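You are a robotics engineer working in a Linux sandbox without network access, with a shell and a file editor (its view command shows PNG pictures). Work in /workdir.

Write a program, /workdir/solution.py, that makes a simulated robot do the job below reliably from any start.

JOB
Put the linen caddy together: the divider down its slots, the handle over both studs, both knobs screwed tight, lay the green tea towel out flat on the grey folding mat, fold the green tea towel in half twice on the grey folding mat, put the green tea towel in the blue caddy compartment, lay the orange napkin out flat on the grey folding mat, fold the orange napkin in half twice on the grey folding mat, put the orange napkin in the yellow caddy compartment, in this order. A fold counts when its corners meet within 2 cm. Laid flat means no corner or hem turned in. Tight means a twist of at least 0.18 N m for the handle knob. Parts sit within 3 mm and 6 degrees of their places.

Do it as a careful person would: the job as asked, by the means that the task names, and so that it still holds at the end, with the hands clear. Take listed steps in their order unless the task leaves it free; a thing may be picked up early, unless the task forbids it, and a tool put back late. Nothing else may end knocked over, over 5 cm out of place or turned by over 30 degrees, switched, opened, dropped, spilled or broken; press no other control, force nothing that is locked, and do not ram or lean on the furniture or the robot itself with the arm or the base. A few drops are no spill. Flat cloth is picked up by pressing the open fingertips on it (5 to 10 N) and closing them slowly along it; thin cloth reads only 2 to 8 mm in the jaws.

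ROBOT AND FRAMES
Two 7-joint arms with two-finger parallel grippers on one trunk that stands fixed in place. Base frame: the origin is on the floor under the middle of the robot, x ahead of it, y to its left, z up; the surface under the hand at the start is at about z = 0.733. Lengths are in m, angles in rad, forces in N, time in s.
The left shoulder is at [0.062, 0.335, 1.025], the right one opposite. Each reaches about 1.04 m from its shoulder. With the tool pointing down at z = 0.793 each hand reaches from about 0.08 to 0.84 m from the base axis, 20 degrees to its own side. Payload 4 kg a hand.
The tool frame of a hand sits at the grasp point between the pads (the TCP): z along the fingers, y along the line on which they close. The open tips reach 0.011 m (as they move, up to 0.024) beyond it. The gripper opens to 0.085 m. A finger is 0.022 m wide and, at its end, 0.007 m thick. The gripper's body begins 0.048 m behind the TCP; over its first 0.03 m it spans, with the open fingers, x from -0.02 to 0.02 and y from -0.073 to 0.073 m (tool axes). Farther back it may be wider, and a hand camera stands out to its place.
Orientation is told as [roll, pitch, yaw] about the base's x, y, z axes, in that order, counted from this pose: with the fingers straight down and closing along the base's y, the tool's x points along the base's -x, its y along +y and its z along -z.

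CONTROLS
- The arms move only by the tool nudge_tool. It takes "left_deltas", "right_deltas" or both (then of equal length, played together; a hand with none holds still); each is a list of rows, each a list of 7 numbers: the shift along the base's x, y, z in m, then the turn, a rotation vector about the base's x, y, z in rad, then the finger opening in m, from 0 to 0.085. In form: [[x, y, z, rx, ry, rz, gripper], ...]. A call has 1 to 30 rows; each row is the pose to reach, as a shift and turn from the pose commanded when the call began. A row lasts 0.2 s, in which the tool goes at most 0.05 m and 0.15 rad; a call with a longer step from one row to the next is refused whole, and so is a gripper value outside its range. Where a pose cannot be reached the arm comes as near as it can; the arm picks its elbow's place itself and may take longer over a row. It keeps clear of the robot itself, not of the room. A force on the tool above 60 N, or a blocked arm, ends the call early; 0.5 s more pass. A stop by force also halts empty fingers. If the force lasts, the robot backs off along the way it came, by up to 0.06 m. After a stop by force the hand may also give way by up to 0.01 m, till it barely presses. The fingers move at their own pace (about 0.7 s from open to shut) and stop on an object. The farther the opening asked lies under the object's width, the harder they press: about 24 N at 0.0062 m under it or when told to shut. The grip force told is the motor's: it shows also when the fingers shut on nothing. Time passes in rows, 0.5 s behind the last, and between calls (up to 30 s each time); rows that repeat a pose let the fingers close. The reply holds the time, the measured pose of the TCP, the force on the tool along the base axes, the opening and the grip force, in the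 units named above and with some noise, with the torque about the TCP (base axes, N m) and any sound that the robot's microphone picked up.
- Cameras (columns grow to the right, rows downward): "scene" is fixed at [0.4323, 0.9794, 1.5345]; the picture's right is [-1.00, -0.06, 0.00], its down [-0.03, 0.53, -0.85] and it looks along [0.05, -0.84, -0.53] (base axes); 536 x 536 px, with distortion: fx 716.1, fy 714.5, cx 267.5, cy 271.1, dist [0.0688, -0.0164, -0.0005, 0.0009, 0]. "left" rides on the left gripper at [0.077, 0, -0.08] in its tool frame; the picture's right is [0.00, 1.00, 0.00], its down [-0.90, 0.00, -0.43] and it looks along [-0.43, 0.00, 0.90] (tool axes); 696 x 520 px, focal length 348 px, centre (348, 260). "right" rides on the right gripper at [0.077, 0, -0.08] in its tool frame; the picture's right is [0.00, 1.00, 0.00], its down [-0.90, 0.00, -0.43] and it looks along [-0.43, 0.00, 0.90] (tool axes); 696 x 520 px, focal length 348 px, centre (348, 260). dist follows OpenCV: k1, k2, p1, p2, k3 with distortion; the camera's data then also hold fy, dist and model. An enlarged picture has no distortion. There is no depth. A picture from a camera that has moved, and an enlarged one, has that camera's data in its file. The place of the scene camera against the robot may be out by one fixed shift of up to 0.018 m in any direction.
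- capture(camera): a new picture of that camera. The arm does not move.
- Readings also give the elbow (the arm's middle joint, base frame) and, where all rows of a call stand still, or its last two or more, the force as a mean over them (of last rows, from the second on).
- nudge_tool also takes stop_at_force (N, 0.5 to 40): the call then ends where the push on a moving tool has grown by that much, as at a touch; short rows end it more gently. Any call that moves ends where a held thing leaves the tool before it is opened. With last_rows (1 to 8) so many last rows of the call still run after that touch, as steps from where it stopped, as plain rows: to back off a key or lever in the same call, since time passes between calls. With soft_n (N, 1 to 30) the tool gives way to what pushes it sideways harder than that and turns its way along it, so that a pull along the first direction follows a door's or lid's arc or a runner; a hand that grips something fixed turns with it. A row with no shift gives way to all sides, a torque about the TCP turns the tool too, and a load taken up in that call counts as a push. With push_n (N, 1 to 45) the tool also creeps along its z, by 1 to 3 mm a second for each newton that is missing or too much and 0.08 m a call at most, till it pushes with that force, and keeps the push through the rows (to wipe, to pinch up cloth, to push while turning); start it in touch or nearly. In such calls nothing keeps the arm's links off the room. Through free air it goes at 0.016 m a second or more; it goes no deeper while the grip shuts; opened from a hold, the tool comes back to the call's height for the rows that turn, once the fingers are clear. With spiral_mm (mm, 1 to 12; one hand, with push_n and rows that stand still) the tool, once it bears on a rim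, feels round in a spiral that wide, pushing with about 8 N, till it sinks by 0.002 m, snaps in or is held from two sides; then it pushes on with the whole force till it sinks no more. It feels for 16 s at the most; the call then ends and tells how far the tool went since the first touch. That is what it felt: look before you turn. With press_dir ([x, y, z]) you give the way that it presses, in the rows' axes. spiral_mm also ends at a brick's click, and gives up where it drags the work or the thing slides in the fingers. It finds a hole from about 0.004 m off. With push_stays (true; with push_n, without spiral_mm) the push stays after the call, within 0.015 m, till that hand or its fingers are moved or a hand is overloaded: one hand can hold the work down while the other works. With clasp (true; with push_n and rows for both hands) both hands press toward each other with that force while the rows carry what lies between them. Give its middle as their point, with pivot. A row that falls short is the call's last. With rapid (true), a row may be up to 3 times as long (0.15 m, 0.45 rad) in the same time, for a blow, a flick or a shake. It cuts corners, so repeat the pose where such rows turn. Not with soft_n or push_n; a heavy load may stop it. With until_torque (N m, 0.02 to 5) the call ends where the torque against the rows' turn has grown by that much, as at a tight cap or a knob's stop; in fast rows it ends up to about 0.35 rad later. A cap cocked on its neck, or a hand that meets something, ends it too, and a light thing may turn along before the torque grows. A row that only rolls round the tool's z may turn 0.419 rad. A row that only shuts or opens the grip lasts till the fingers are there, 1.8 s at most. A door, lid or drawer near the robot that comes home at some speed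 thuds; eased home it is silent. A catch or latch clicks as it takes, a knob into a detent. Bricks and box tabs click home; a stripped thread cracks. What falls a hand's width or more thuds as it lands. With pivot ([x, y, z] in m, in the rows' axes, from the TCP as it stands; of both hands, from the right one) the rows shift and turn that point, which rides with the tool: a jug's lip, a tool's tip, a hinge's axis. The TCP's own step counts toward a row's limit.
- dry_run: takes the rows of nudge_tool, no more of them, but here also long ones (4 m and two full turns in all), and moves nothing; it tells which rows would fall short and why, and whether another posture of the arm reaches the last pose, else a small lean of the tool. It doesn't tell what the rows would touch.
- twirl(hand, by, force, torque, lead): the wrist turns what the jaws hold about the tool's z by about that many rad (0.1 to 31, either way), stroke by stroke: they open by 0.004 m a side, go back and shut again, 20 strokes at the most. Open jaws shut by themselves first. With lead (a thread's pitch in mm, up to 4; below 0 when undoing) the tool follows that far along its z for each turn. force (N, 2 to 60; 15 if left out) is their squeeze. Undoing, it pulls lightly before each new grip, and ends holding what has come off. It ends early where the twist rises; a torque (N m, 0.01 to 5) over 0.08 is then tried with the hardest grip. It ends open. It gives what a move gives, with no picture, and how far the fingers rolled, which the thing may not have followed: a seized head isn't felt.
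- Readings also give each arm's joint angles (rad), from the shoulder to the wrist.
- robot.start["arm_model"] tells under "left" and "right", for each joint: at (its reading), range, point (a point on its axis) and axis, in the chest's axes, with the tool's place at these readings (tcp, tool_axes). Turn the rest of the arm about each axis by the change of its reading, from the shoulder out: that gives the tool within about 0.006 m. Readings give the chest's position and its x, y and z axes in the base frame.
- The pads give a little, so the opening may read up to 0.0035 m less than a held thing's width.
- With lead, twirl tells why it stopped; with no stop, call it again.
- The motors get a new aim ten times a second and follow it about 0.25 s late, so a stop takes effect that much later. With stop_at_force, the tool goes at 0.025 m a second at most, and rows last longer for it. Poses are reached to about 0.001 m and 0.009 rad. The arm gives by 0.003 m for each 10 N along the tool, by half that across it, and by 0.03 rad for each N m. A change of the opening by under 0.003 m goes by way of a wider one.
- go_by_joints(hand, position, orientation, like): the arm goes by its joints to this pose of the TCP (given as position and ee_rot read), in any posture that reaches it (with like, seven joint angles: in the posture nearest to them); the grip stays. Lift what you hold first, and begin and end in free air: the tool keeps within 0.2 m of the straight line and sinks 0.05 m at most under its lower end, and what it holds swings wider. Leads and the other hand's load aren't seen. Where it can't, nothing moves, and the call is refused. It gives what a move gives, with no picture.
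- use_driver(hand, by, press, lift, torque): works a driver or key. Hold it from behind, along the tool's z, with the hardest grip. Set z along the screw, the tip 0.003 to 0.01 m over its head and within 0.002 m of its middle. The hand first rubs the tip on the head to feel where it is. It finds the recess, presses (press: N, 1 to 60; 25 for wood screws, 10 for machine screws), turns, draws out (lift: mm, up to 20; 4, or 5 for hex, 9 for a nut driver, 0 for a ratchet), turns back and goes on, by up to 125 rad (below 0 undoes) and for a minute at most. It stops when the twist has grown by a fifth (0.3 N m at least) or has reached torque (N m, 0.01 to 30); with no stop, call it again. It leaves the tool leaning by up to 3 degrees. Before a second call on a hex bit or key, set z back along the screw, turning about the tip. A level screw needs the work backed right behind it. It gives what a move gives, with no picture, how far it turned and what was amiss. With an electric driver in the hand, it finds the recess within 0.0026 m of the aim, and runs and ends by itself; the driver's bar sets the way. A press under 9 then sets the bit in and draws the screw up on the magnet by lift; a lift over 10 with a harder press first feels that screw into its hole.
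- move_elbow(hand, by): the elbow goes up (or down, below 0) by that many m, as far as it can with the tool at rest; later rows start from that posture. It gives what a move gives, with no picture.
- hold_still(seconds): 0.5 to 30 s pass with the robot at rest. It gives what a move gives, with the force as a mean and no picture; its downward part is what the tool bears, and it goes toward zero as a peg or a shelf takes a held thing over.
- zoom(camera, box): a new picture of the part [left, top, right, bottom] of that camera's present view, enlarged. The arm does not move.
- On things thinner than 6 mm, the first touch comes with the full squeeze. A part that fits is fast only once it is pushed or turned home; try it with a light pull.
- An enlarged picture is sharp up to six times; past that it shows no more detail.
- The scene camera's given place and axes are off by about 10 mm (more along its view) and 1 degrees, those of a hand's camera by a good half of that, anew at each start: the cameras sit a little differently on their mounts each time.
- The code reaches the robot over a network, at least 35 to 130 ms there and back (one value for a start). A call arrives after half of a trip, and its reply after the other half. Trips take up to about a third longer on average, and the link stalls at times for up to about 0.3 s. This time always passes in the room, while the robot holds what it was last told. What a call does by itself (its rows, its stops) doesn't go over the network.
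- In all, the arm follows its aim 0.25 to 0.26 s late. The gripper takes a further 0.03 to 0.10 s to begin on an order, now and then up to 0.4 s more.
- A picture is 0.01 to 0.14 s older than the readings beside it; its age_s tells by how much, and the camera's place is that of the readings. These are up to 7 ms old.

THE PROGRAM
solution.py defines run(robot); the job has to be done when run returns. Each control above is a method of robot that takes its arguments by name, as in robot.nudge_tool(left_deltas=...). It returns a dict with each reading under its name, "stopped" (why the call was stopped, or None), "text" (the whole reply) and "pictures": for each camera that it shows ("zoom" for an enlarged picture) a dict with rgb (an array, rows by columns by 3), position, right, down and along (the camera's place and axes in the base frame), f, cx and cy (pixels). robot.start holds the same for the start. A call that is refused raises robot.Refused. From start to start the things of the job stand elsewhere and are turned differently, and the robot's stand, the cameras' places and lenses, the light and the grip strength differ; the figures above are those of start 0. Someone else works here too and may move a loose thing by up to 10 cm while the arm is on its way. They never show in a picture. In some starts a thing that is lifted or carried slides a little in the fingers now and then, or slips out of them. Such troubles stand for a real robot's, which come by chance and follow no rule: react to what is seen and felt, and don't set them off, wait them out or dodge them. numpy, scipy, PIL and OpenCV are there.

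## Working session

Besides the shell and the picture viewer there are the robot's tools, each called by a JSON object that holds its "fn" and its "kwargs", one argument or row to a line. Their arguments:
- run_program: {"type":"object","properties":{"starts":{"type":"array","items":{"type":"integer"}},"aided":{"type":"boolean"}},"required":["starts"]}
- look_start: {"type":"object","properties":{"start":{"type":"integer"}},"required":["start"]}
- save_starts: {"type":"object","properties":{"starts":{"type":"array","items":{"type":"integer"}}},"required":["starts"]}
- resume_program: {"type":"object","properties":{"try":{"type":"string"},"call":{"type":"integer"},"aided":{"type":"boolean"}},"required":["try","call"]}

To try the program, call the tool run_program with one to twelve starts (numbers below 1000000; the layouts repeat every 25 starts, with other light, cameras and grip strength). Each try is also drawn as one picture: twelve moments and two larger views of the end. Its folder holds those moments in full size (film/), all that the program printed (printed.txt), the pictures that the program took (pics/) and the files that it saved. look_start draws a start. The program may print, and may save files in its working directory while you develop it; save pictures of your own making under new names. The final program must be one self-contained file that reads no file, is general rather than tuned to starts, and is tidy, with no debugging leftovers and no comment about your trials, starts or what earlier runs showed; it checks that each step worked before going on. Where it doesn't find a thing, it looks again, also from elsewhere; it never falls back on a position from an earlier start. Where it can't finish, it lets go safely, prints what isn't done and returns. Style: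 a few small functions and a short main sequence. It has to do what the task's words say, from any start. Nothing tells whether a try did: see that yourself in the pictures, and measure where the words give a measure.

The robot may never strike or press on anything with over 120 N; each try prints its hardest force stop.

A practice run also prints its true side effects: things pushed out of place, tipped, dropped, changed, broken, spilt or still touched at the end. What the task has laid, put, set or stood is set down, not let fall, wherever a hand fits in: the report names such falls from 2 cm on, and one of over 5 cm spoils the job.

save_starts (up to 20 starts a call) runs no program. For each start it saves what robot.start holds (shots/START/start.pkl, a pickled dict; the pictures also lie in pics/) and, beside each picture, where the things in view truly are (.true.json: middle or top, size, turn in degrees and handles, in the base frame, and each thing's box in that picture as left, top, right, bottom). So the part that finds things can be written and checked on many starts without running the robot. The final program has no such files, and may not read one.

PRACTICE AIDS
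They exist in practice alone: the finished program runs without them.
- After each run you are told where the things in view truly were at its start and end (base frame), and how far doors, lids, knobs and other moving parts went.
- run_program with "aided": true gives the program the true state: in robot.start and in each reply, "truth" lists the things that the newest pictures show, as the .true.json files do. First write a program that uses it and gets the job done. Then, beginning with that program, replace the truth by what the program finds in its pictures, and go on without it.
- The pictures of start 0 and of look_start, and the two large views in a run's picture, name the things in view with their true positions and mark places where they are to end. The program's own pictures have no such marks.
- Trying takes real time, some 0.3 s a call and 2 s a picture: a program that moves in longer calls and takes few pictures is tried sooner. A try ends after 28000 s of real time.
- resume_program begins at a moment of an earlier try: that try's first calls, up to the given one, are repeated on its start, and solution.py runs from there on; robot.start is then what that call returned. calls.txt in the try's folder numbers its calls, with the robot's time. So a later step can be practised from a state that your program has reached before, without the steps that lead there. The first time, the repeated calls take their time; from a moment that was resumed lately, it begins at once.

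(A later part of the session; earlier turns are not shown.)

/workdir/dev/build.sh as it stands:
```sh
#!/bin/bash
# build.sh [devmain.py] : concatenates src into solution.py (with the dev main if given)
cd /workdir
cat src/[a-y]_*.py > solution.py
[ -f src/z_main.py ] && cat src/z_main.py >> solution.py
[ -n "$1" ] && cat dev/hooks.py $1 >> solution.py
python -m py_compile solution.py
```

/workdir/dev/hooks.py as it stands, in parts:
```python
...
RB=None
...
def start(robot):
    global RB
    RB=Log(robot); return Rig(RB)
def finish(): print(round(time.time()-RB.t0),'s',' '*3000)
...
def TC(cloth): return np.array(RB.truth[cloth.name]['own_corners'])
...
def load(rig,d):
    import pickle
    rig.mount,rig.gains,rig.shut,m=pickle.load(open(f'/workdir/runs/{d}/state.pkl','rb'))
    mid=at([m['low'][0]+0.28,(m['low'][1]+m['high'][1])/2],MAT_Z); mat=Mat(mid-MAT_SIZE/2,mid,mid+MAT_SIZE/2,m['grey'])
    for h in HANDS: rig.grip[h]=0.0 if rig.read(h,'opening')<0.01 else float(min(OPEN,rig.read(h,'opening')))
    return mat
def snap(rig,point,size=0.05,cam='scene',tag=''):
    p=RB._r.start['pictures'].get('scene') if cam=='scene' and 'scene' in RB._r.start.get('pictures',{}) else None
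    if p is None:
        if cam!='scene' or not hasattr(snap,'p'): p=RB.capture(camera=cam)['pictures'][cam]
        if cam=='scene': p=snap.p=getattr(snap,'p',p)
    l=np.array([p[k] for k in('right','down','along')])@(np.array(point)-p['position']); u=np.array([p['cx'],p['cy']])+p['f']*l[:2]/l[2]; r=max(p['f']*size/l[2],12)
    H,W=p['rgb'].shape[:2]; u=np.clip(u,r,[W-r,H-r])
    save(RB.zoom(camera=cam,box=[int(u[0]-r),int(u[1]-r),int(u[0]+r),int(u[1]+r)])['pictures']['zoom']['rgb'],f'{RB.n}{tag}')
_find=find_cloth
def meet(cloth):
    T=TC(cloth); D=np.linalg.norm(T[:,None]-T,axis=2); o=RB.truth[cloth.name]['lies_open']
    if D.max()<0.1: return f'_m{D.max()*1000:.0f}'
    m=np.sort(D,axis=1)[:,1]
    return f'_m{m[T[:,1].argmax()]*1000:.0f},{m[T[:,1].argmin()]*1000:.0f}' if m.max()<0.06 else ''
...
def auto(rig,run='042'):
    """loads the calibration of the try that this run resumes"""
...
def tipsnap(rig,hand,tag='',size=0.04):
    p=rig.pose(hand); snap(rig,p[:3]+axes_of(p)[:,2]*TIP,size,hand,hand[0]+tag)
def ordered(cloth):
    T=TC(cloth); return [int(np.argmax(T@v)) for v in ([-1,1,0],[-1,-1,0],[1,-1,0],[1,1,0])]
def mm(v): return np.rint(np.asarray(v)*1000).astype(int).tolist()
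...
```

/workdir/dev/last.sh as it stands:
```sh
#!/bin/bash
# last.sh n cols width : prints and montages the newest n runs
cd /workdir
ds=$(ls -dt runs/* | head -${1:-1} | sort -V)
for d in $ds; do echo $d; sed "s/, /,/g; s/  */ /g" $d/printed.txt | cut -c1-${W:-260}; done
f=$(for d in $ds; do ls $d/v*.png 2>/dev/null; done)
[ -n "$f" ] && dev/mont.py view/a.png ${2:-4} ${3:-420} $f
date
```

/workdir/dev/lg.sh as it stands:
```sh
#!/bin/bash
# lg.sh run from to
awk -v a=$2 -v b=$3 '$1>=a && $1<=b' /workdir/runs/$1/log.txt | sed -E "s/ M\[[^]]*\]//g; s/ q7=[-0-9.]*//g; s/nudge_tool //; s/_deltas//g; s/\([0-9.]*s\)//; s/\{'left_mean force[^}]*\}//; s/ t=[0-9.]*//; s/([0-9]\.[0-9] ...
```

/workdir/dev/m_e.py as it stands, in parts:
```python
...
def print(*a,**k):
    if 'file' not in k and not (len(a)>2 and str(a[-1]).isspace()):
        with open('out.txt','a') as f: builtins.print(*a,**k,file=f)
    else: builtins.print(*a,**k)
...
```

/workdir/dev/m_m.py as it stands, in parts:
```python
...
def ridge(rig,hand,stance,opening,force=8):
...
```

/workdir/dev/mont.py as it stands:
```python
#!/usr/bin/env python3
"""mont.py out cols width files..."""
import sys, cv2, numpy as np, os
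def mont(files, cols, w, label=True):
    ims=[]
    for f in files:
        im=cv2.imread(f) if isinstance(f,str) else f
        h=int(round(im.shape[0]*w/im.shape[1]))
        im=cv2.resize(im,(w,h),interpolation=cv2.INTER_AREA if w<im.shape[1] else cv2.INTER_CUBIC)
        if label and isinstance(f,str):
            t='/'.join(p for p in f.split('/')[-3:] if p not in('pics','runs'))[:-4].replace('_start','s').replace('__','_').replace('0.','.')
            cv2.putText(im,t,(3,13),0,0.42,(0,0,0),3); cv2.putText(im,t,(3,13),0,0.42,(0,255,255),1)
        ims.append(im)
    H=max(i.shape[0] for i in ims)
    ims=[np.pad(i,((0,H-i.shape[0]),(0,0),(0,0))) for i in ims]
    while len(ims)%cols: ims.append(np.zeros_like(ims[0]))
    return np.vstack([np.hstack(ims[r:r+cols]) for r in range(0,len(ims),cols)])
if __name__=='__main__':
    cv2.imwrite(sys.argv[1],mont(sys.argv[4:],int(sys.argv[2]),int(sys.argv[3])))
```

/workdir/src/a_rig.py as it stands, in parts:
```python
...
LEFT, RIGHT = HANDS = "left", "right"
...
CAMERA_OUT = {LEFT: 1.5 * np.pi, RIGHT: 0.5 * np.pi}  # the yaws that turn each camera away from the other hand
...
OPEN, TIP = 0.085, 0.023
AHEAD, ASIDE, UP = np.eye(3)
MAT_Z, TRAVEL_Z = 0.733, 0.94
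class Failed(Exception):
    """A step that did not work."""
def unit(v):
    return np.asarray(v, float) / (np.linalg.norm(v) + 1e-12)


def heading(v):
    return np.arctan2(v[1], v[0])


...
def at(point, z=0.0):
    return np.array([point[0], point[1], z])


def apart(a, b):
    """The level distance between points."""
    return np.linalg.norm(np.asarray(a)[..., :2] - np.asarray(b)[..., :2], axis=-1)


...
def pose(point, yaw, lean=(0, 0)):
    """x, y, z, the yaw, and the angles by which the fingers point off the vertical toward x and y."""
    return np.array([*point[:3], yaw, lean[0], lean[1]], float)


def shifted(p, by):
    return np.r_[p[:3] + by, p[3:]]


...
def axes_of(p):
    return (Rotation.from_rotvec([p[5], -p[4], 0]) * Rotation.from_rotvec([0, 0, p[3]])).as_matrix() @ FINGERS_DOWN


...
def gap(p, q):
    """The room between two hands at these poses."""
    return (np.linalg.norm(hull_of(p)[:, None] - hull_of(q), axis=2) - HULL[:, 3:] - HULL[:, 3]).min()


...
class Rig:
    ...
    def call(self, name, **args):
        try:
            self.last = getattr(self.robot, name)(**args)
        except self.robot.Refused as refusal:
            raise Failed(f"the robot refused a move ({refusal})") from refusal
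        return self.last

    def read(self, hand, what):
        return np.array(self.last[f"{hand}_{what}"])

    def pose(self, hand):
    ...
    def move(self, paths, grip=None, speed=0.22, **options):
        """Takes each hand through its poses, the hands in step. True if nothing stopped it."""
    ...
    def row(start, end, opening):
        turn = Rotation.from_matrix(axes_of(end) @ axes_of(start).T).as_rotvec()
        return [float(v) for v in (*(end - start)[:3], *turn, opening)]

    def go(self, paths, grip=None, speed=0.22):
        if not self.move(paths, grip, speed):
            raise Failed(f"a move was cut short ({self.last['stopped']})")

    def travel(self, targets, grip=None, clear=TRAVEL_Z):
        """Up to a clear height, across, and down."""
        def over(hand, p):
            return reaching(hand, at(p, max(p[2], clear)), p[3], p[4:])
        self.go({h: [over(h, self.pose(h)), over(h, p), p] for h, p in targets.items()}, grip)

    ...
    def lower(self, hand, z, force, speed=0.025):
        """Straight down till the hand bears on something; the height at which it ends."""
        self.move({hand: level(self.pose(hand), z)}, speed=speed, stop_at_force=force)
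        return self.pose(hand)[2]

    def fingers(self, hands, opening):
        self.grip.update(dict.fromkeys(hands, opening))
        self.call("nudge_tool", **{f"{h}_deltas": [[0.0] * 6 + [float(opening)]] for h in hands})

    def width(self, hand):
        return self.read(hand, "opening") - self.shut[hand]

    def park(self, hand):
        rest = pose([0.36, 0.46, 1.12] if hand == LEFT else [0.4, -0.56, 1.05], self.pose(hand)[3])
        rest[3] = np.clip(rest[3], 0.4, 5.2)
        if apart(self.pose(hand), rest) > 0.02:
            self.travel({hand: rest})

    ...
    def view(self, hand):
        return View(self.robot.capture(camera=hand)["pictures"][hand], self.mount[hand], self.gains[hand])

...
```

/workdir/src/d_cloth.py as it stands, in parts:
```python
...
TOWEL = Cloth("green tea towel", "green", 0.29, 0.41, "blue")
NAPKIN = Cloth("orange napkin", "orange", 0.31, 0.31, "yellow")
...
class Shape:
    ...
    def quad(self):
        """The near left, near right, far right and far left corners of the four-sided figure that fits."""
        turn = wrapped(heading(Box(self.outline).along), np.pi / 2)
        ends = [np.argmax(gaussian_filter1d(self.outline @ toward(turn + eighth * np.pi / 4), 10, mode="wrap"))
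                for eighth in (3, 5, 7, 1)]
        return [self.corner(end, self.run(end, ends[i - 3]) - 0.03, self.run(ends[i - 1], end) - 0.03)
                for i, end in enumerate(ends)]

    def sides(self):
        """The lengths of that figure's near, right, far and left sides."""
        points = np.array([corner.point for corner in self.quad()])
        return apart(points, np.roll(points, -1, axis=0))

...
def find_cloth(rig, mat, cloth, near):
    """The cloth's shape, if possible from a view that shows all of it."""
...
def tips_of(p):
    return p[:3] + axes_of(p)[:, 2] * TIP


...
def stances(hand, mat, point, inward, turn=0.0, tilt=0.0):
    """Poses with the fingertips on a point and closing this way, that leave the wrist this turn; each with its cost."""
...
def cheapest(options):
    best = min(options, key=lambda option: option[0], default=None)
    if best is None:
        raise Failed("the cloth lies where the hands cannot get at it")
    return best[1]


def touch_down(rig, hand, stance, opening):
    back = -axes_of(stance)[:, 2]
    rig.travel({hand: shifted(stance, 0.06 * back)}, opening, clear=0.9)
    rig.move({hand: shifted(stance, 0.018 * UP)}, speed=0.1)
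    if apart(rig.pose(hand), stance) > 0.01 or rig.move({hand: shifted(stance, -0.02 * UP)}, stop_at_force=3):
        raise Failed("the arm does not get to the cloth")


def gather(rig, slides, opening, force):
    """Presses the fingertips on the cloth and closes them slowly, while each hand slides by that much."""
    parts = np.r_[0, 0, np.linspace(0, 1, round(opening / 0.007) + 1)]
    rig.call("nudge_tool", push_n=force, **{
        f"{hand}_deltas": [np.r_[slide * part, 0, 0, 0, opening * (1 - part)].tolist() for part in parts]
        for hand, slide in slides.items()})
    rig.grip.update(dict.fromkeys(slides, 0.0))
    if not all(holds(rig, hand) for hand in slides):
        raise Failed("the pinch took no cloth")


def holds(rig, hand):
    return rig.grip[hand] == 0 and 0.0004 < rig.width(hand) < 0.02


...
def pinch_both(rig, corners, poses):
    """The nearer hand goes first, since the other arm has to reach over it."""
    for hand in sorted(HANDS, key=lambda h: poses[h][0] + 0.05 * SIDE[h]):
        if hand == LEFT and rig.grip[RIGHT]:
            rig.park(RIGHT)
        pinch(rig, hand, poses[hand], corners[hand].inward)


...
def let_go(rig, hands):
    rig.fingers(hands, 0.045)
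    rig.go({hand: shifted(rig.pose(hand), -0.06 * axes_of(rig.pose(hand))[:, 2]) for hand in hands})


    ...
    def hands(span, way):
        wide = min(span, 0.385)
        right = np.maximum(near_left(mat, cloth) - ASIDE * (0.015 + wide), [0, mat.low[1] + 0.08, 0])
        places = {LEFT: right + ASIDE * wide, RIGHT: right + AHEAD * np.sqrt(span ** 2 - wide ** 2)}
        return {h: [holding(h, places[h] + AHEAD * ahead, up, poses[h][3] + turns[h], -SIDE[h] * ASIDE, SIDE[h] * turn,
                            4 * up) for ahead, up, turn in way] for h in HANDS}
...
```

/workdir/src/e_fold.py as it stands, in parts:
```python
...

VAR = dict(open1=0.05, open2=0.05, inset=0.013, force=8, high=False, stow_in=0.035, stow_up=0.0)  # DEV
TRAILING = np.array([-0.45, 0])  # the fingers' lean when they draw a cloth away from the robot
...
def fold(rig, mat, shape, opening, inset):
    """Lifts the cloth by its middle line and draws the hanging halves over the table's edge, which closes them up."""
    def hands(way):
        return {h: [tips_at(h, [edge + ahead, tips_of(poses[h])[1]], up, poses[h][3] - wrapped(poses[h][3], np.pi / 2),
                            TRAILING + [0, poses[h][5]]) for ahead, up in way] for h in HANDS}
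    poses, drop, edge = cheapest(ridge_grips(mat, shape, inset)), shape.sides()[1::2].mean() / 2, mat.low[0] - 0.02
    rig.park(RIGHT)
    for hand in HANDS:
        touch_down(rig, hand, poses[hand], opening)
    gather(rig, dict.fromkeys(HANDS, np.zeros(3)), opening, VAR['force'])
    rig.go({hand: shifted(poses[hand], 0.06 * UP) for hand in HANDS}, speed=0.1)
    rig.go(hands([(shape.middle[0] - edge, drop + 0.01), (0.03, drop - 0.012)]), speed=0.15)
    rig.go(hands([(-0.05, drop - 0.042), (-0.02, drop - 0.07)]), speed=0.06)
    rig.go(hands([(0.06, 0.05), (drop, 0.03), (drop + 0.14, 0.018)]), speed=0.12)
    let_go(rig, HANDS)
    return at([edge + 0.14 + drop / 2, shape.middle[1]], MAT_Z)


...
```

```bash
cd /workdir && python - <<'E'
import re
s=open('src/d_cloth.py').read()
s=s.replace('''def gather(rig, slides, opening, force):
    """Presses the fingertips on the cloth and closes them slowly, while each hand slides by that much."""
    parts = np.r_[0, 0, np.linspace(0, 1, round(opening / 0.007) + 1)]
    rig.call("nudge_tool", push_n=force, **{
        f"{hand}_deltas": [np.r_[slide * part, 0, 0, 0, opening * (1 - part)].tolist() for part in parts]
        for hand, slide in slides.items()})
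    rig.grip.update(dict.fromkeys(slides, 0.0))
    if not all(holds(rig, hand) for hand in slides):
        raise Failed("the pinch took no cloth")
''','''def gather(rig, slides, opening, force, ease_at=0.0):
    """Presses the fingertips on the cloth and closes them slowly, while each hand slides by that much.

    From the opening ease_at on they close just clear of it, and draw no more cloth into the ridge.
    """
    parts = np.r_[0, 0, np.linspace(0, 1, round(opening / 0.007) + 1)]
    rig.call("nudge_tool", push_n=force, **{
        f"{hand}_deltas": [np.r_[slide * part, 0, 0, 0, opening + (ease_at - opening) * part].tolist() for part in parts]
        for hand, slide in slides.items()})
    rig.grip.update(dict.fromkeys(slides, ease_at))
    if ease_at:
        clear = {hand: shifted(rig.pose(hand), VAR['clear'] * UP) for hand in slides}
        for _ in range(2):
            rig.go(clear)
        PEEK(rig, 'ridge')  # DEV
        rig.fingers(slides, 0)
    if not all(holds(rig, hand) for hand in slides):
        raise Failed("the pinch took no cloth")
''')
open('src/d_cloth.py','w').write(s)
s=open('src/e_fold.py').read()
s=s.replace("stow_up=0.0)  # DEV","stow_up=0.0, clear=0.003, take=0.036)  # DEV\ndef PEEK(rig, tag): pass  # DEV")
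s=s.replace("opening, VAR['force'])","opening, VAR['force'], opening - VAR['take'])")
s=s.replace("    rig.go(hands([(-0.05, drop - 0.042), (-0.02, drop - 0.07)]), speed=0.06)\n","    PEEK(rig, 'hang')  # DEV\n    rig.go(hands([(-0.05, drop - 0.042), (-0.02, drop - 0.07)]), speed=0.06)\n    PEEK(rig, 'gap')  # DEV\n")
open('src/e_fold.py','w').write(s)
E
cat > dev/m_f.py <<'E'
N=[0]
def PEEK(rig,tag):
    if tag=='ridge':
        N[0]+=1; print('z',[mm(tips_of(rig.pose(h))[2]-MAT_Z) for h in HANDS],[mm(rig.width(h)) for h in HANDS],end=' ')
    if N[0]<2: return
    if tag in('ridge','hang'):
        for h in HANDS: tipsnap(rig,h,tag,0.05)
    if tag=='gap': snap(rig,(rig.pose(LEFT)[:3]+rig.pose(RIGHT)[:3])/2-0.08*UP,0.16)
def run(robot):
    rig=start(robot)
    try:
        mat=auto(rig); rig.view(RIGHT)
        cloth=max((TOWEL,NAPKIN),key=lambda c:RB.truth.get(c.name,{}).get('lies_open',0))
        shape=_find(rig,mat,cloth,np.array(RB.truth[cloth.name]['centre'])); o=ordered(cloth)
        def rel(k): T=TC(cloth)[o]; return mm(T[[3,2,1]]-T[0]) if k else mm([T[3]-T[0],T[2]-T[1]])
        def look(near,k):
            print(); shape=find_cloth(rig,mat,cloth,near)
            print(rel(k),'sides',mm(shape.sides()),'top',mm(RB.truth[cloth.name]['top_z']-MAT_Z),end=' '); return shape
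        shape=look(fold(rig,mat,shape,0.054,0.013),0)
        shape=_find(rig,mat,cloth,slide(rig,mat,shape,at([max(0.47,mat.low[0]+0.185),mat.middle[1]+0.05],MAT_Z),np.pi/2)); print()
        shape=look(fold(rig,mat,shape,0.054,0.015),1); snap(rig,shape.middle,0.13)
    except Exception: traceback.print_exc(file=sys.stdout,limit=-1)
    finish()
E
dev/build.sh dev/m_f.py
```

```text
(no output)
```

{"fn": "resume_program", "kwargs": {
  "try": "042_start11",
  "call": 205,
  "aided": true
}}

```text
start 11: the program ran to its end; ended at 539 s after 40 calls; force stops 0; side effects: green towel is still touched; picture: runs/080_start11/film.png
truly, at the start (base frame, m): caddy divider middle [0.327, -0.205, 0.761], turned 87.0 degrees; caddy handle middle [0.584, -0.222, 0.741], turned 6.0 degrees; handle knob middle [0.362, -0.456, 0.744], turned 138.0 degrees; handle knob middle [0.505, -0.376, 0.744], turned 36.0 degrees; green tea towel middle [0.294, 0.027, 0.747], its own corners [[0.287, 0.116, 0.731], [0.251, 0.057, 0.733], [0.389, -0.057, 0.734], [0.313, 0.005, 0.781]], 26% lying open; grey folding mat top [0.5, -0.285, 0.733], turned -90.0 degrees; blue caddy compartment top [0.378, -0.645, 0.736], turned -90.0 degrees; orange napkin middle [0.58, 0.085, 0.746], its own corners [[0.623, 0.095, 0.732], [0.668, 0.046, 0.734], [0.582, -0.029, 0.731], [0.518, 0.2, 0.732]], 31% lying open; yellow caddy compartment top [0.621, -0.645, 0.736], turned -90.0 degrees; linen caddy middle [0.49, -0.645, 0.805], turned -90.0 degrees; fountain tower middle [0.44, 0.278, 0.797], turned -90.0 degrees; fountain auger middle [0.535, 0.297, 0.819], turned -90.0 degrees; small tier middle [0.325, 0.293, 0.743], turned -90.0 degrees
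truly, at the end (base frame, m): caddy divider middle [0.51, -0.646, 0.764], turned 90.0 degrees; caddy handle middle [0.51, -0.645, 0.858], turned 90.0 degrees; handle knob middle [0.51, -0.762, 0.883], turned 138.0 degrees; handle knob middle [0.51, -0.528, 0.883], turned 36.0 degrees; green tea towel middle [0.473, -0.226, 0.737], its own corners [[0.329, -0.251, 0.734], [0.602, -0.245, 0.734], [0.599, -0.336, 0.734], [0.332, -0.313, 0.734]], 46% lying open; blue caddy compartment top [0.378, -0.644, 0.736], turned -90.0 degrees; orange napkin middle [0.58, 0.084, 0.745], its own corners [[0.625, 0.094, 0.731], [0.668, 0.046, 0.732], [0.583, -0.028, 0.731], [0.517, 0.2, 0.732]], 31% lying open; yellow caddy compartment top [0.621, -0.645, 0.736], turned -90.0 degrees; linen caddy middle [0.49, -0.644, 0.805], turned -90.0 degrees; fountain tower middle [0.44, 0.278, 0.797], turned -90.0 degrees
```

```bash
cd /workdir && W=300 dev/last.sh 1 4 400
```

```text
runs/080_start11
042_start11
z [3,5] [16,16] l3.0 r2.5 
|0@23 o50 [[52,-5,0],[87,2,0]] sides [292,203,289,193] top 22 
l16.5 r18.3 Traceback (most recent call last):
 File "solution.py",line 176,in go
 raise Failed(f"a move was cut short ({self.last['stopped']})")
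<run_path>.Failed: a move was cut short (stopped in row 1 (right hand): the held thing left the tool; the commanded pose is now the measured one)
120 s 
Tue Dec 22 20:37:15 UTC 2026
```

View /workdir/view/a.png

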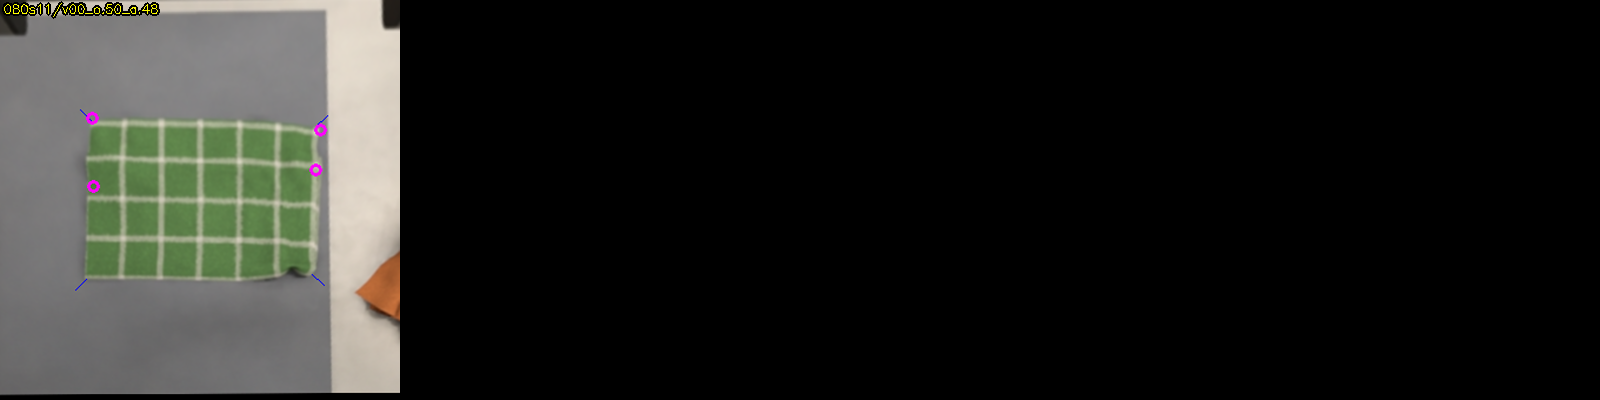

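```bash
cd /workdir && python - <<'E'
s=open('src/d_cloth.py').read()
s=s.replace("            rig.go(clear)\n","            rig.move(clear)\n")
open('src/d_cloth.py','w').write(s)
s=open('src/e_fold.py').read()
s=s.replace("    rig.go(hands([(0.06, 0.05), (drop, 0.03),","    rig.go(hands([(0.06, 0.05)]), speed=0.12); PEEK(rig, 'comb')  # DEV\n    rig.go(hands([(0.06, 0.05), (drop, 0.03),")
open('src/e_fold.py','w').write(s)
s=open('dev/m_f.py').read()
s=s.replace("""    if N[0]<2: return
    if tag in('ridge','hang'):""","""    if tag=='ridge':""").replace("if tag=='gap': snap","if tag!='ridge': snap")
open('dev/m_f.py','w').write(s)
E
dev/build.sh dev/m_f.py
```

```text
(no output)
```

{"fn": "resume_program", "kwargs": {
  "try": "042_start11",
  "call": 205,
  "aided": true
}}

```text
start 11: the program ran to its end; ended at 574 s after 68 calls; force stops 0; side effects: none; picture: runs/081_start11/film.png
truly, at the start (base frame, m): caddy divider middle [0.327, -0.205, 0.761], turned 87.0 degrees; caddy handle middle [0.584, -0.222, 0.741], turned 6.0 degrees; handle knob middle [0.362, -0.456, 0.744], turned 138.0 degrees; handle knob middle [0.505, -0.376, 0.744], turned 36.0 degrees; green tea towel middle [0.294, 0.027, 0.747], its own corners [[0.287, 0.116, 0.731], [0.251, 0.057, 0.733], [0.389, -0.057, 0.734], [0.313, 0.005, 0.781]], 26% lying open; grey folding mat top [0.5, -0.285, 0.733], turned -90.0 degrees; blue caddy compartment top [0.378, -0.645, 0.736], turned -90.0 degrees; orange napkin middle [0.58, 0.085, 0.746], its own corners [[0.623, 0.095, 0.732], [0.668, 0.046, 0.734], [0.582, -0.029, 0.731], [0.518, 0.2, 0.732]], 31% lying open; yellow caddy compartment top [0.621, -0.645, 0.736], turned -90.0 degrees; linen caddy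 middle [0.49, -0.645, 0.805], turned -90.0 degrees; fountain tower middle [0.44, 0.278, 0.797], turned -90.0 degrees; fountain auger middle [0.535, 0.297, 0.819], turned -90.0 degrees; small tier middle [0.325, 0.293, 0.743], turned -90.0 degrees
truly, at the end (base frame, m): caddy divider middle [0.51, -0.646, 0.764], turned 90.0 degrees; caddy handle middle [0.51, -0.645, 0.858], turned 90.0 degrees; handle knob middle [0.51, -0.762, 0.883], turned 138.0 degrees; handle knob middle [0.51, -0.528, 0.883], turned 36.0 degrees; green tea towel middle [0.43, -0.214, 0.745], its own corners [[0.359, -0.255, 0.734], [0.454, -0.282, 0.734], [0.379, -0.328, 0.744], [0.36, -0.316, 0.737]], 26% lying open; grey folding mat top [0.5, -0.285, 0.733], turned -90.0 degrees; blue caddy compartment top [0.378, -0.644, 0.736], turned -90.0 degrees; orange napkin middle [0.58, 0.084, 0.745], its own corners [[0.625, 0.094, 0.731], [0.668, 0.046, 0.732], [0.583, -0.028, 0.731], [0.517, 0.2, 0.732]], 31% lying open; yellow caddy compartment top [0.621, -0.645, 0.736], turned -90.0 degrees; fountain base middle [0.44, 0.533, 0.772], turned -90.0 degrees; fountain tower middle [0.44, 0.278, 0.797], turned -90.0 degrees; fountain crown middle [0.3, 0.398, 0.742], turned -90.0 degrees; medium tier middle [0.425, 0.383, 0.743], turned -90.0 degrees; fountain auger middle [0.535, 0.297, 0.819], turned -90.0 degrees; small tier middle [0.325, 0.293, 0.743], turned -90.0 degrees; auger cap middle [0.53, 0.398, 0.742], turned -90.0 degrees
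```

```bash
cd /workdir && W=300 dev/last.sh 1 5 340
```

```text
runs/081_start11
042_start11
z [3,5] [16,18] l3.9 r2.5 
|5@32 o50_m13,9 [[-13,-3,-2],[0,-8,-3]] sides [291,204,287,199] top 23 
z [3,6] [16,17] l3.2 r10.8 
|11@67 o26 [[-1,61,-3],[94,34,-3],[19,-12,7]] sides [224,146,200,143] top 43 239 s 
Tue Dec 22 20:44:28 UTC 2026
```

View /workdir/view/a.png

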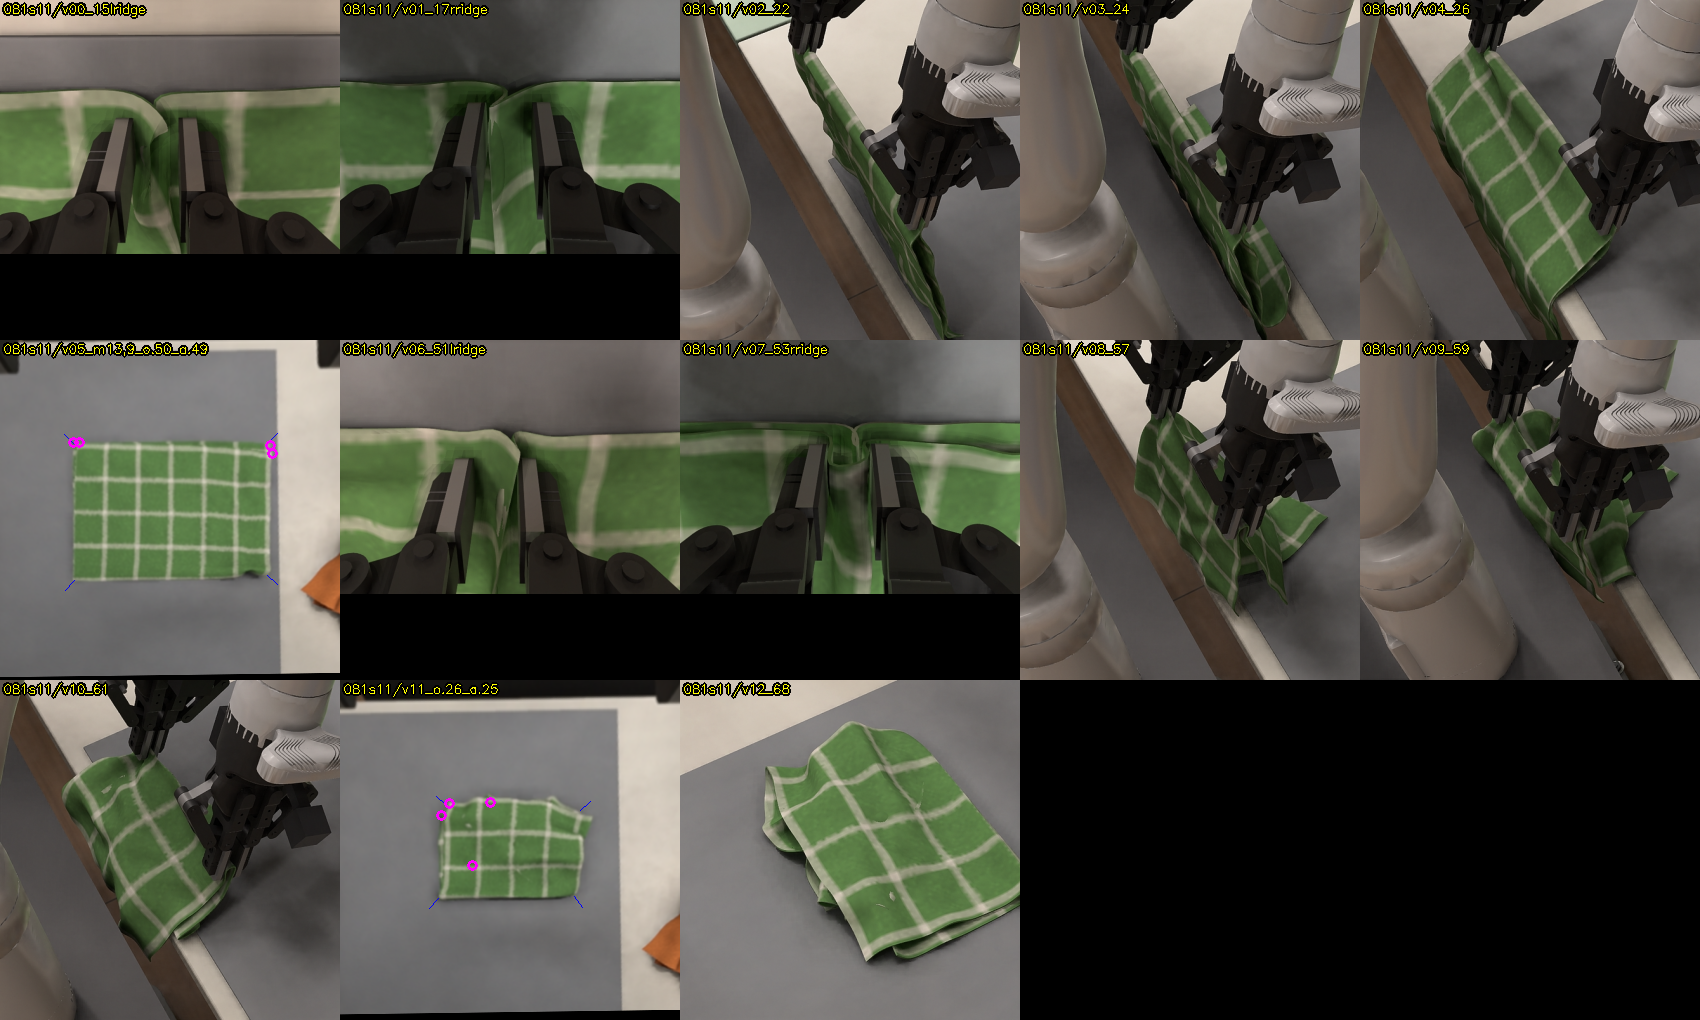

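```bash
cd /workdir
cat > dev/m_g.py <<'E'
LEAN=0.95
def jaw(point,height,lean,opening,way=ASIDE):
    """pose with the lower finger's inner tip edge over the point"""
    p=pose(at(point,MAT_Z+height),np.pi+heading(way)-np.pi/2,way*lean); A=axes_of(p)
    low=A[:,1]*np.sign(-A[2,1]) if abs(lean)>0.01 else 0
    return shifted(p,-A[:,2]*TIP-low*opening/2)
def run(robot):
    rig=start(robot)
    try:
        mat=load(rig,'042_start11'); rig.view(RIGHT)
        cloth=max((TOWEL,NAPKIN),key=lambda c:RB.truth.get(c.name,{}).get('lies_open',0))
        shape=_find(rig,mat,cloth,np.array(RB.truth[cloth.name]['centre']))
        shape=find_cloth(rig,mat,cloth,slide(rig,mat,shape,at([mat.middle[0]-0.14,mat.middle[1]+0.05],MAT_Z),0)); print('N',RB.n)
        T0=TC(cloth); o=np.lexsort((T0[:,2],T0[:,1]>shape.middle[1]))
        def tell(tag): print(tag,mm((TC(cloth)-T0)[o]))
        nl,nr,fr,fl=(c.point for c in shape.quad())
        way=unit(nl+fl-nr-fr); end=(nr+fr)/2; goal=(nl+fl)/2; along=unit(fr-nr)
        st=cheapest((c+0.05*abs(p[3]-CAMERA_OUT[LEFT]),p) for c,p in stances(LEFT,mat,fr+0.016*way-0.015*along,along))
        touch_down(rig,LEFT,st,0.05); gather(rig,{LEFT:np.zeros(3)},0.05,4)
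        rig.go({LEFT:[shifted(st,0.03*UP),shifted(st,0.1*UP+0.02*way-0.015*along)]},speed=0.08)
        rig.travel({RIGHT:jaw(end+0.03*along-0.02*way,0.04,LEAN,0.04,way)},0.04,clear=0.9); print('gap',mm(gap(rig.pose(LEFT),rig.pose(RIGHT))))
        z=rig.lower(RIGHT,MAT_Z,2); dz=z-jaw(end,0,LEAN,0.04)[2]; print('touch',mm(dz)); dz+=0.002
        snap(rig,end,0.15); tipsnap(rig,RIGHT,'',0.08); tell('lift')
        rig.go({RIGHT:[jaw(end+0.03*along-0.02*way,dz,LEAN,0.04,way),jaw(end+0.03*along+0.028*way,dz,LEAN,0.04,way),jaw(end-0.01*along+0.028*way,dz,LEAN,0.04,way)]},speed=0.04)
        tipsnap(rig,RIGHT,'',0.08); tell('in')
        rig.go({LEFT:[shifted(st,0.03*UP),shifted(st,0.012*UP)]},speed=0.06)
        tipsnap(rig,RIGHT,'',0.08); tell('low')
        here=rig.pose(RIGHT); rig.call('nudge_tool',right_deltas=[rig.row(here,jaw(end-0.01*along+0.028*way,dz+0.004,LEAN,w,way),w) for w in np.linspace(0.04,0,9)[1:]]); rig.grip[RIGHT]=0
        print('w',round(rig.width(RIGHT)*1000,1)); let_go(rig,[LEFT]); rig.park(LEFT); tipsnap(rig,RIGHT,'',0.08); tell('shut')
        mid=(end+goal)/2-0.01*along; r=apart(end,goal)/2-0.025
        def arc(a): return jaw(mid-way*r*np.cos(a)*(1-0.1*abs(np.sin(2*a))),0.012+(r-0.005)*np.sin(a)*(1-0.1*abs(np.sin(2*a))),LEAN*(1-2*a/np.pi),0,way)
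        for k in range(4):
            rig.go({RIGHT:[arc(a) for a in np.linspace(k,k+1,5)[1:]*np.pi/4]},speed=0.08); snap(rig,mid+0.04*UP,0.2); tell(k)
        tipsnap(rig,RIGHT,'',0.1); print(meet(cloth))
        here=rig.pose(RIGHT); rig.call('nudge_tool',right_deltas=[rig.row(here,jaw(mid+way*r,0.012,-LEAN,w,way),w) for w in np.linspace(0,0.025,5)[1:]]); rig.grip[RIGHT]=0.025
        here=rig.pose(RIGHT); rig.go({RIGHT:[shifted(here,0.04*way),shifted(here,0.05*way+0.05*UP)]},speed=0.08)
        shape=find_cloth(rig,mat,cloth,mid+0.07*way); snap(rig,shape.middle,0.13); T=TC(cloth)[o]; print(mm(T-T[2]),mm(RB.truth[cloth.name]['top_z']-MAT_Z))
    except Exception: traceback.print_exc(file=sys.stdout,limit=-1)
    finish()
E
dev/build.sh dev/m_g.py
```

```text
(no output)
```

{"fn": "resume_program", "kwargs": {
  "try": "081_start11",
  "call": 237,
  "aided": true
}}

```text
start 11: the program ran to its end; ended at 531 s after 12 calls; force stops 0; side effects: none; picture: runs/082_start11/film.png
truly, at the start (base frame, m): caddy divider middle [0.327, -0.205, 0.761], turned 87.0 degrees; caddy handle middle [0.584, -0.222, 0.741], turned 6.0 degrees; handle knob middle [0.362, -0.456, 0.744], turned 138.0 degrees; handle knob middle [0.505, -0.376, 0.744], turned 36.0 degrees; green tea towel middle [0.294, 0.027, 0.747], its own corners [[0.287, 0.116, 0.731], [0.251, 0.057, 0.733], [0.389, -0.057, 0.734], [0.313, 0.005, 0.781]], 26% lying open; grey folding mat top [0.5, -0.285, 0.733], turned -90.0 degrees; blue caddy compartment top [0.378, -0.645, 0.736], turned -90.0 degrees; orange napkin middle [0.58, 0.085, 0.746], its own corners [[0.623, 0.095, 0.732], [0.668, 0.046, 0.734], [0.582, -0.029, 0.731], [0.518, 0.2, 0.732]], 31% lying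 open; yellow caddy compartment top [0.621, -0.645, 0.736], turned -90.0 degrees; linen caddy middle [0.49, -0.645, 0.805], turned -90.0 degrees; fountain tower middle [0.44, 0.278, 0.797], turned -90.0 degrees; fountain auger middle [0.535, 0.297, 0.819], turned -90.0 degrees; small tier middle [0.325, 0.293, 0.743], turned -90.0 degrees
truly, at the end (base frame, m): caddy divider middle [0.51, -0.646, 0.764], turned 90.0 degrees; caddy handle middle [0.51, -0.645, 0.858], turned 90.0 degrees; handle knob middle [0.51, -0.762, 0.883], turned 138.0 degrees; handle knob middle [0.51, -0.528, 0.883], turned 36.0 degrees; green tea towel middle [0.361, -0.232, 0.735], its own corners [[0.264, -0.083, 0.734], [0.258, -0.379, 0.734], [0.258, -0.371, 0.736], [0.277, -0.08, 0.736]], 51% lying open; grey folding mat top [0.5, -0.285, 0.733], turned -90.0 degrees; blue caddy compartment top [0.378, -0.644, 0.736], turned -90.0 degrees; orange napkin middle [0.58, 0.084, 0.745], its own corners [[0.625, 0.094, 0.731], [0.668, 0.046, 0.732], [0.583, -0.028, 0.731], [0.517, 0.2, 0.732]], 31% lying open; yellow caddy compartment top [0.621, -0.645, 0.736], turned -90.0 degrees
```

```bash
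cd /workdir && sed -n '236,239p' runs/081_start11/calls.txt | cut -c1-100; W=300 dev/last.sh 1 5 340
```

```text
236 508.8 s nudge_tool
237 508.9 s capture
238 511.3 s nudge_tool
239 512.7 s nudge_tool
runs/082_start11
|0@10 o51_m13,8 N 10
Traceback (most recent call last):
 File "solution.py",line 742,in touch_down
 raise Failed("the arm does not get to the cloth")
<run_path>.Failed: the arm does not get to the cloth
15 s 
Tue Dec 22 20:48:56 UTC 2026
```

View /workdir/view/a.png

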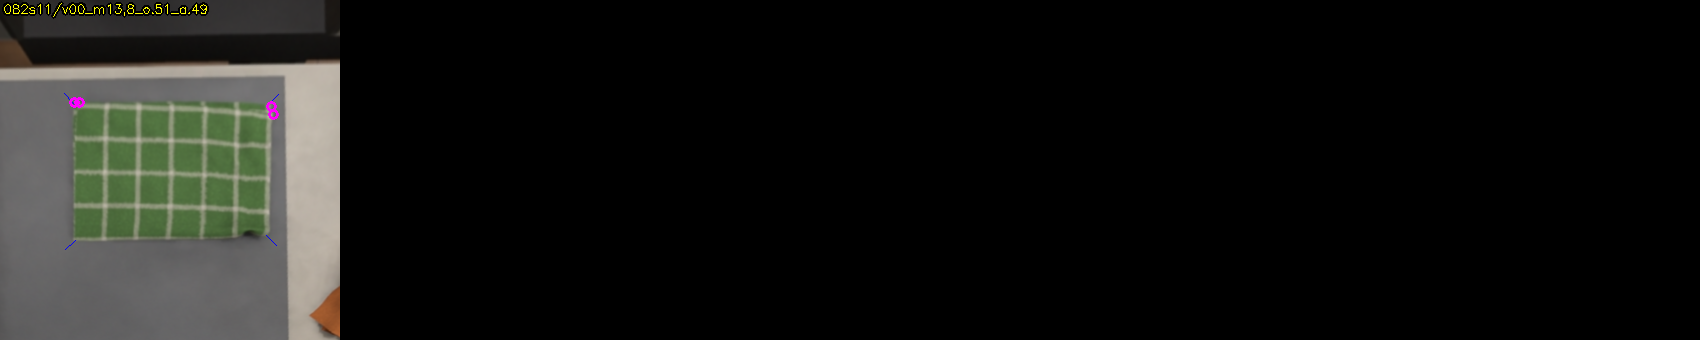

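```bash
cd /workdir && W=300 dev/lg.sh 082_start11 11 11; python - <<'E'
s=open('dev/m_g.py').read()
s=s.replace("        shape=find_cloth(rig,mat,cloth,slide(rig,mat,shape,at([mat.middle[0]-0.14,mat.middle[1]+0.05],MAT_Z),0)); print('N',RB.n)\n","        rig.park(RIGHT)\n")
open('dev/m_g.py','w').write(s)
E
dev/build.sh dev/m_g.py
```

```text
11 {left: 21} | L p[.429,-.170,.948] r[.016,-.222,-1.566] F[-.5,.5,-.3] o.049 g.1 {left hand out of reach,approached as far as the arm can: row 16 (row 16: the arm would meet the other arm; short by .042 m and .017 rad)}
```

{"fn": "resume_program", "kwargs": {
  "try": "082_start11",
  "call": 247,
  "aided": true
}}

```text
start 11: the program ran to its end; ended at 579 s after 37 calls; force stops 0; side effects: green towel is still touched; picture: runs/083_start11/film.png
truly, at the start (base frame, m): caddy divider middle [0.327, -0.205, 0.761], turned 87.0 degrees; caddy handle middle [0.584, -0.222, 0.741], turned 6.0 degrees; handle knob middle [0.362, -0.456, 0.744], turned 138.0 degrees; handle knob middle [0.505, -0.376, 0.744], turned 36.0 degrees; green tea towel middle [0.294, 0.027, 0.747], its own corners [[0.287, 0.116, 0.731], [0.251, 0.057, 0.733], [0.389, -0.057, 0.734], [0.313, 0.005, 0.781]], 26% lying open; grey folding mat top [0.5, -0.285, 0.733], turned -90.0 degrees; blue caddy compartment top [0.378, -0.645, 0.736], turned -90.0 degrees; orange napkin middle [0.58, 0.085, 0.746], its own corners [[0.623, 0.095, 0.732], [0.668, 0.046, 0.734], [0.582, -0.029, 0.731], [0.518, 0.2, 0.732]], 31% lying open; yellow caddy compartment top [0.621, -0.645, 0.736], turned -90.0 degrees; linen caddy middle [0.49, -0.645, 0.805], turned -90.0 degrees; fountain tower middle [0.44, 0.278, 0.797], turned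 -90.0 degrees; fountain auger middle [0.535, 0.297, 0.819], turned -90.0 degrees; small tier middle [0.325, 0.293, 0.743], turned -90.0 degrees
truly, at the end (base frame, m): caddy divider middle [0.51, -0.646, 0.764], turned 90.0 degrees; caddy handle middle [0.51, -0.645, 0.858], turned 90.0 degrees; handle knob middle [0.51, -0.762, 0.883], turned 138.0 degrees; handle knob middle [0.51, -0.528, 0.883], turned 36.0 degrees; green tea towel middle [0.372, -0.165, 0.741], its own corners [[0.267, -0.102, 0.734], [0.285, -0.096, 0.751], [0.322, -0.078, 0.734], [0.278, -0.098, 0.737]], 25% lying open; grey folding mat top [0.5, -0.285, 0.733], turned -90.0 degrees; blue caddy compartment top [0.378, -0.644, 0.736], turned -90.0 degrees; orange napkin middle [0.58, 0.084, 0.745], its own corners [[0.625, 0.094, 0.731], [0.668, 0.046, 0.732], [0.583, -0.028, 0.731], [0.517, 0.2, 0.732]], 31% lying open; yellow caddy compartment top [0.621, -0.645, 0.736], turned -90.0 degrees; fountain base middle [0.44, 0.533, 0.772], turned -90.0 degrees; fountain tower middle [0.44, 0.278, 0.797], turned -90.0 degrees; fountain crown middle [0.3, 0.398, 0.742], turned -90.0 degrees; tier spacer middle [0.29, 0.492, 0.738], turned -90.0 degrees; small tier middle [0.325, 0.293, 0.743], turned -90.0 degrees; medium tier middle [0.425, 0.383, 0.743], turned -90.0 degrees; fountain auger middle [0.535, 0.297, 0.819], turned -90.0 degrees
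```

```bash
cd /workdir && W=300 dev/last.sh 1 4 420
```

```text
runs/083_start11
l5.7 gap 41
touch 6
lift [[43,-18,0],[42,-19,0],[1,-20,0],[1,-19,0]]
in [[52,-11,0],[33,6,35],[2,-22,0],[2,-21,0]]
low [[50,-12,0],[45,-18,4],[2,-20,0],[3,-20,0]]
w 2.3
shut [[47,-8,0],[42,-18,9],[3,-19,0],[3,-19,0]]
0 [[65,29,67],[49,20,96],[3,-19,0],[3,-18,0]]
1 [[53,106,122],[39,119,152],[3,-19,0],[3,-18,0]]
2 [[29,248,88],[58,264,90],[3,-19,0],[3,-18,0]]
3 [[27,283,17],[64,293,-2],[3,-19,0],[1,-18,1]]
Traceback (most recent call last):
Refused: -30 is not a number from 0 to 520
88 s 
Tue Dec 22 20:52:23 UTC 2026
```

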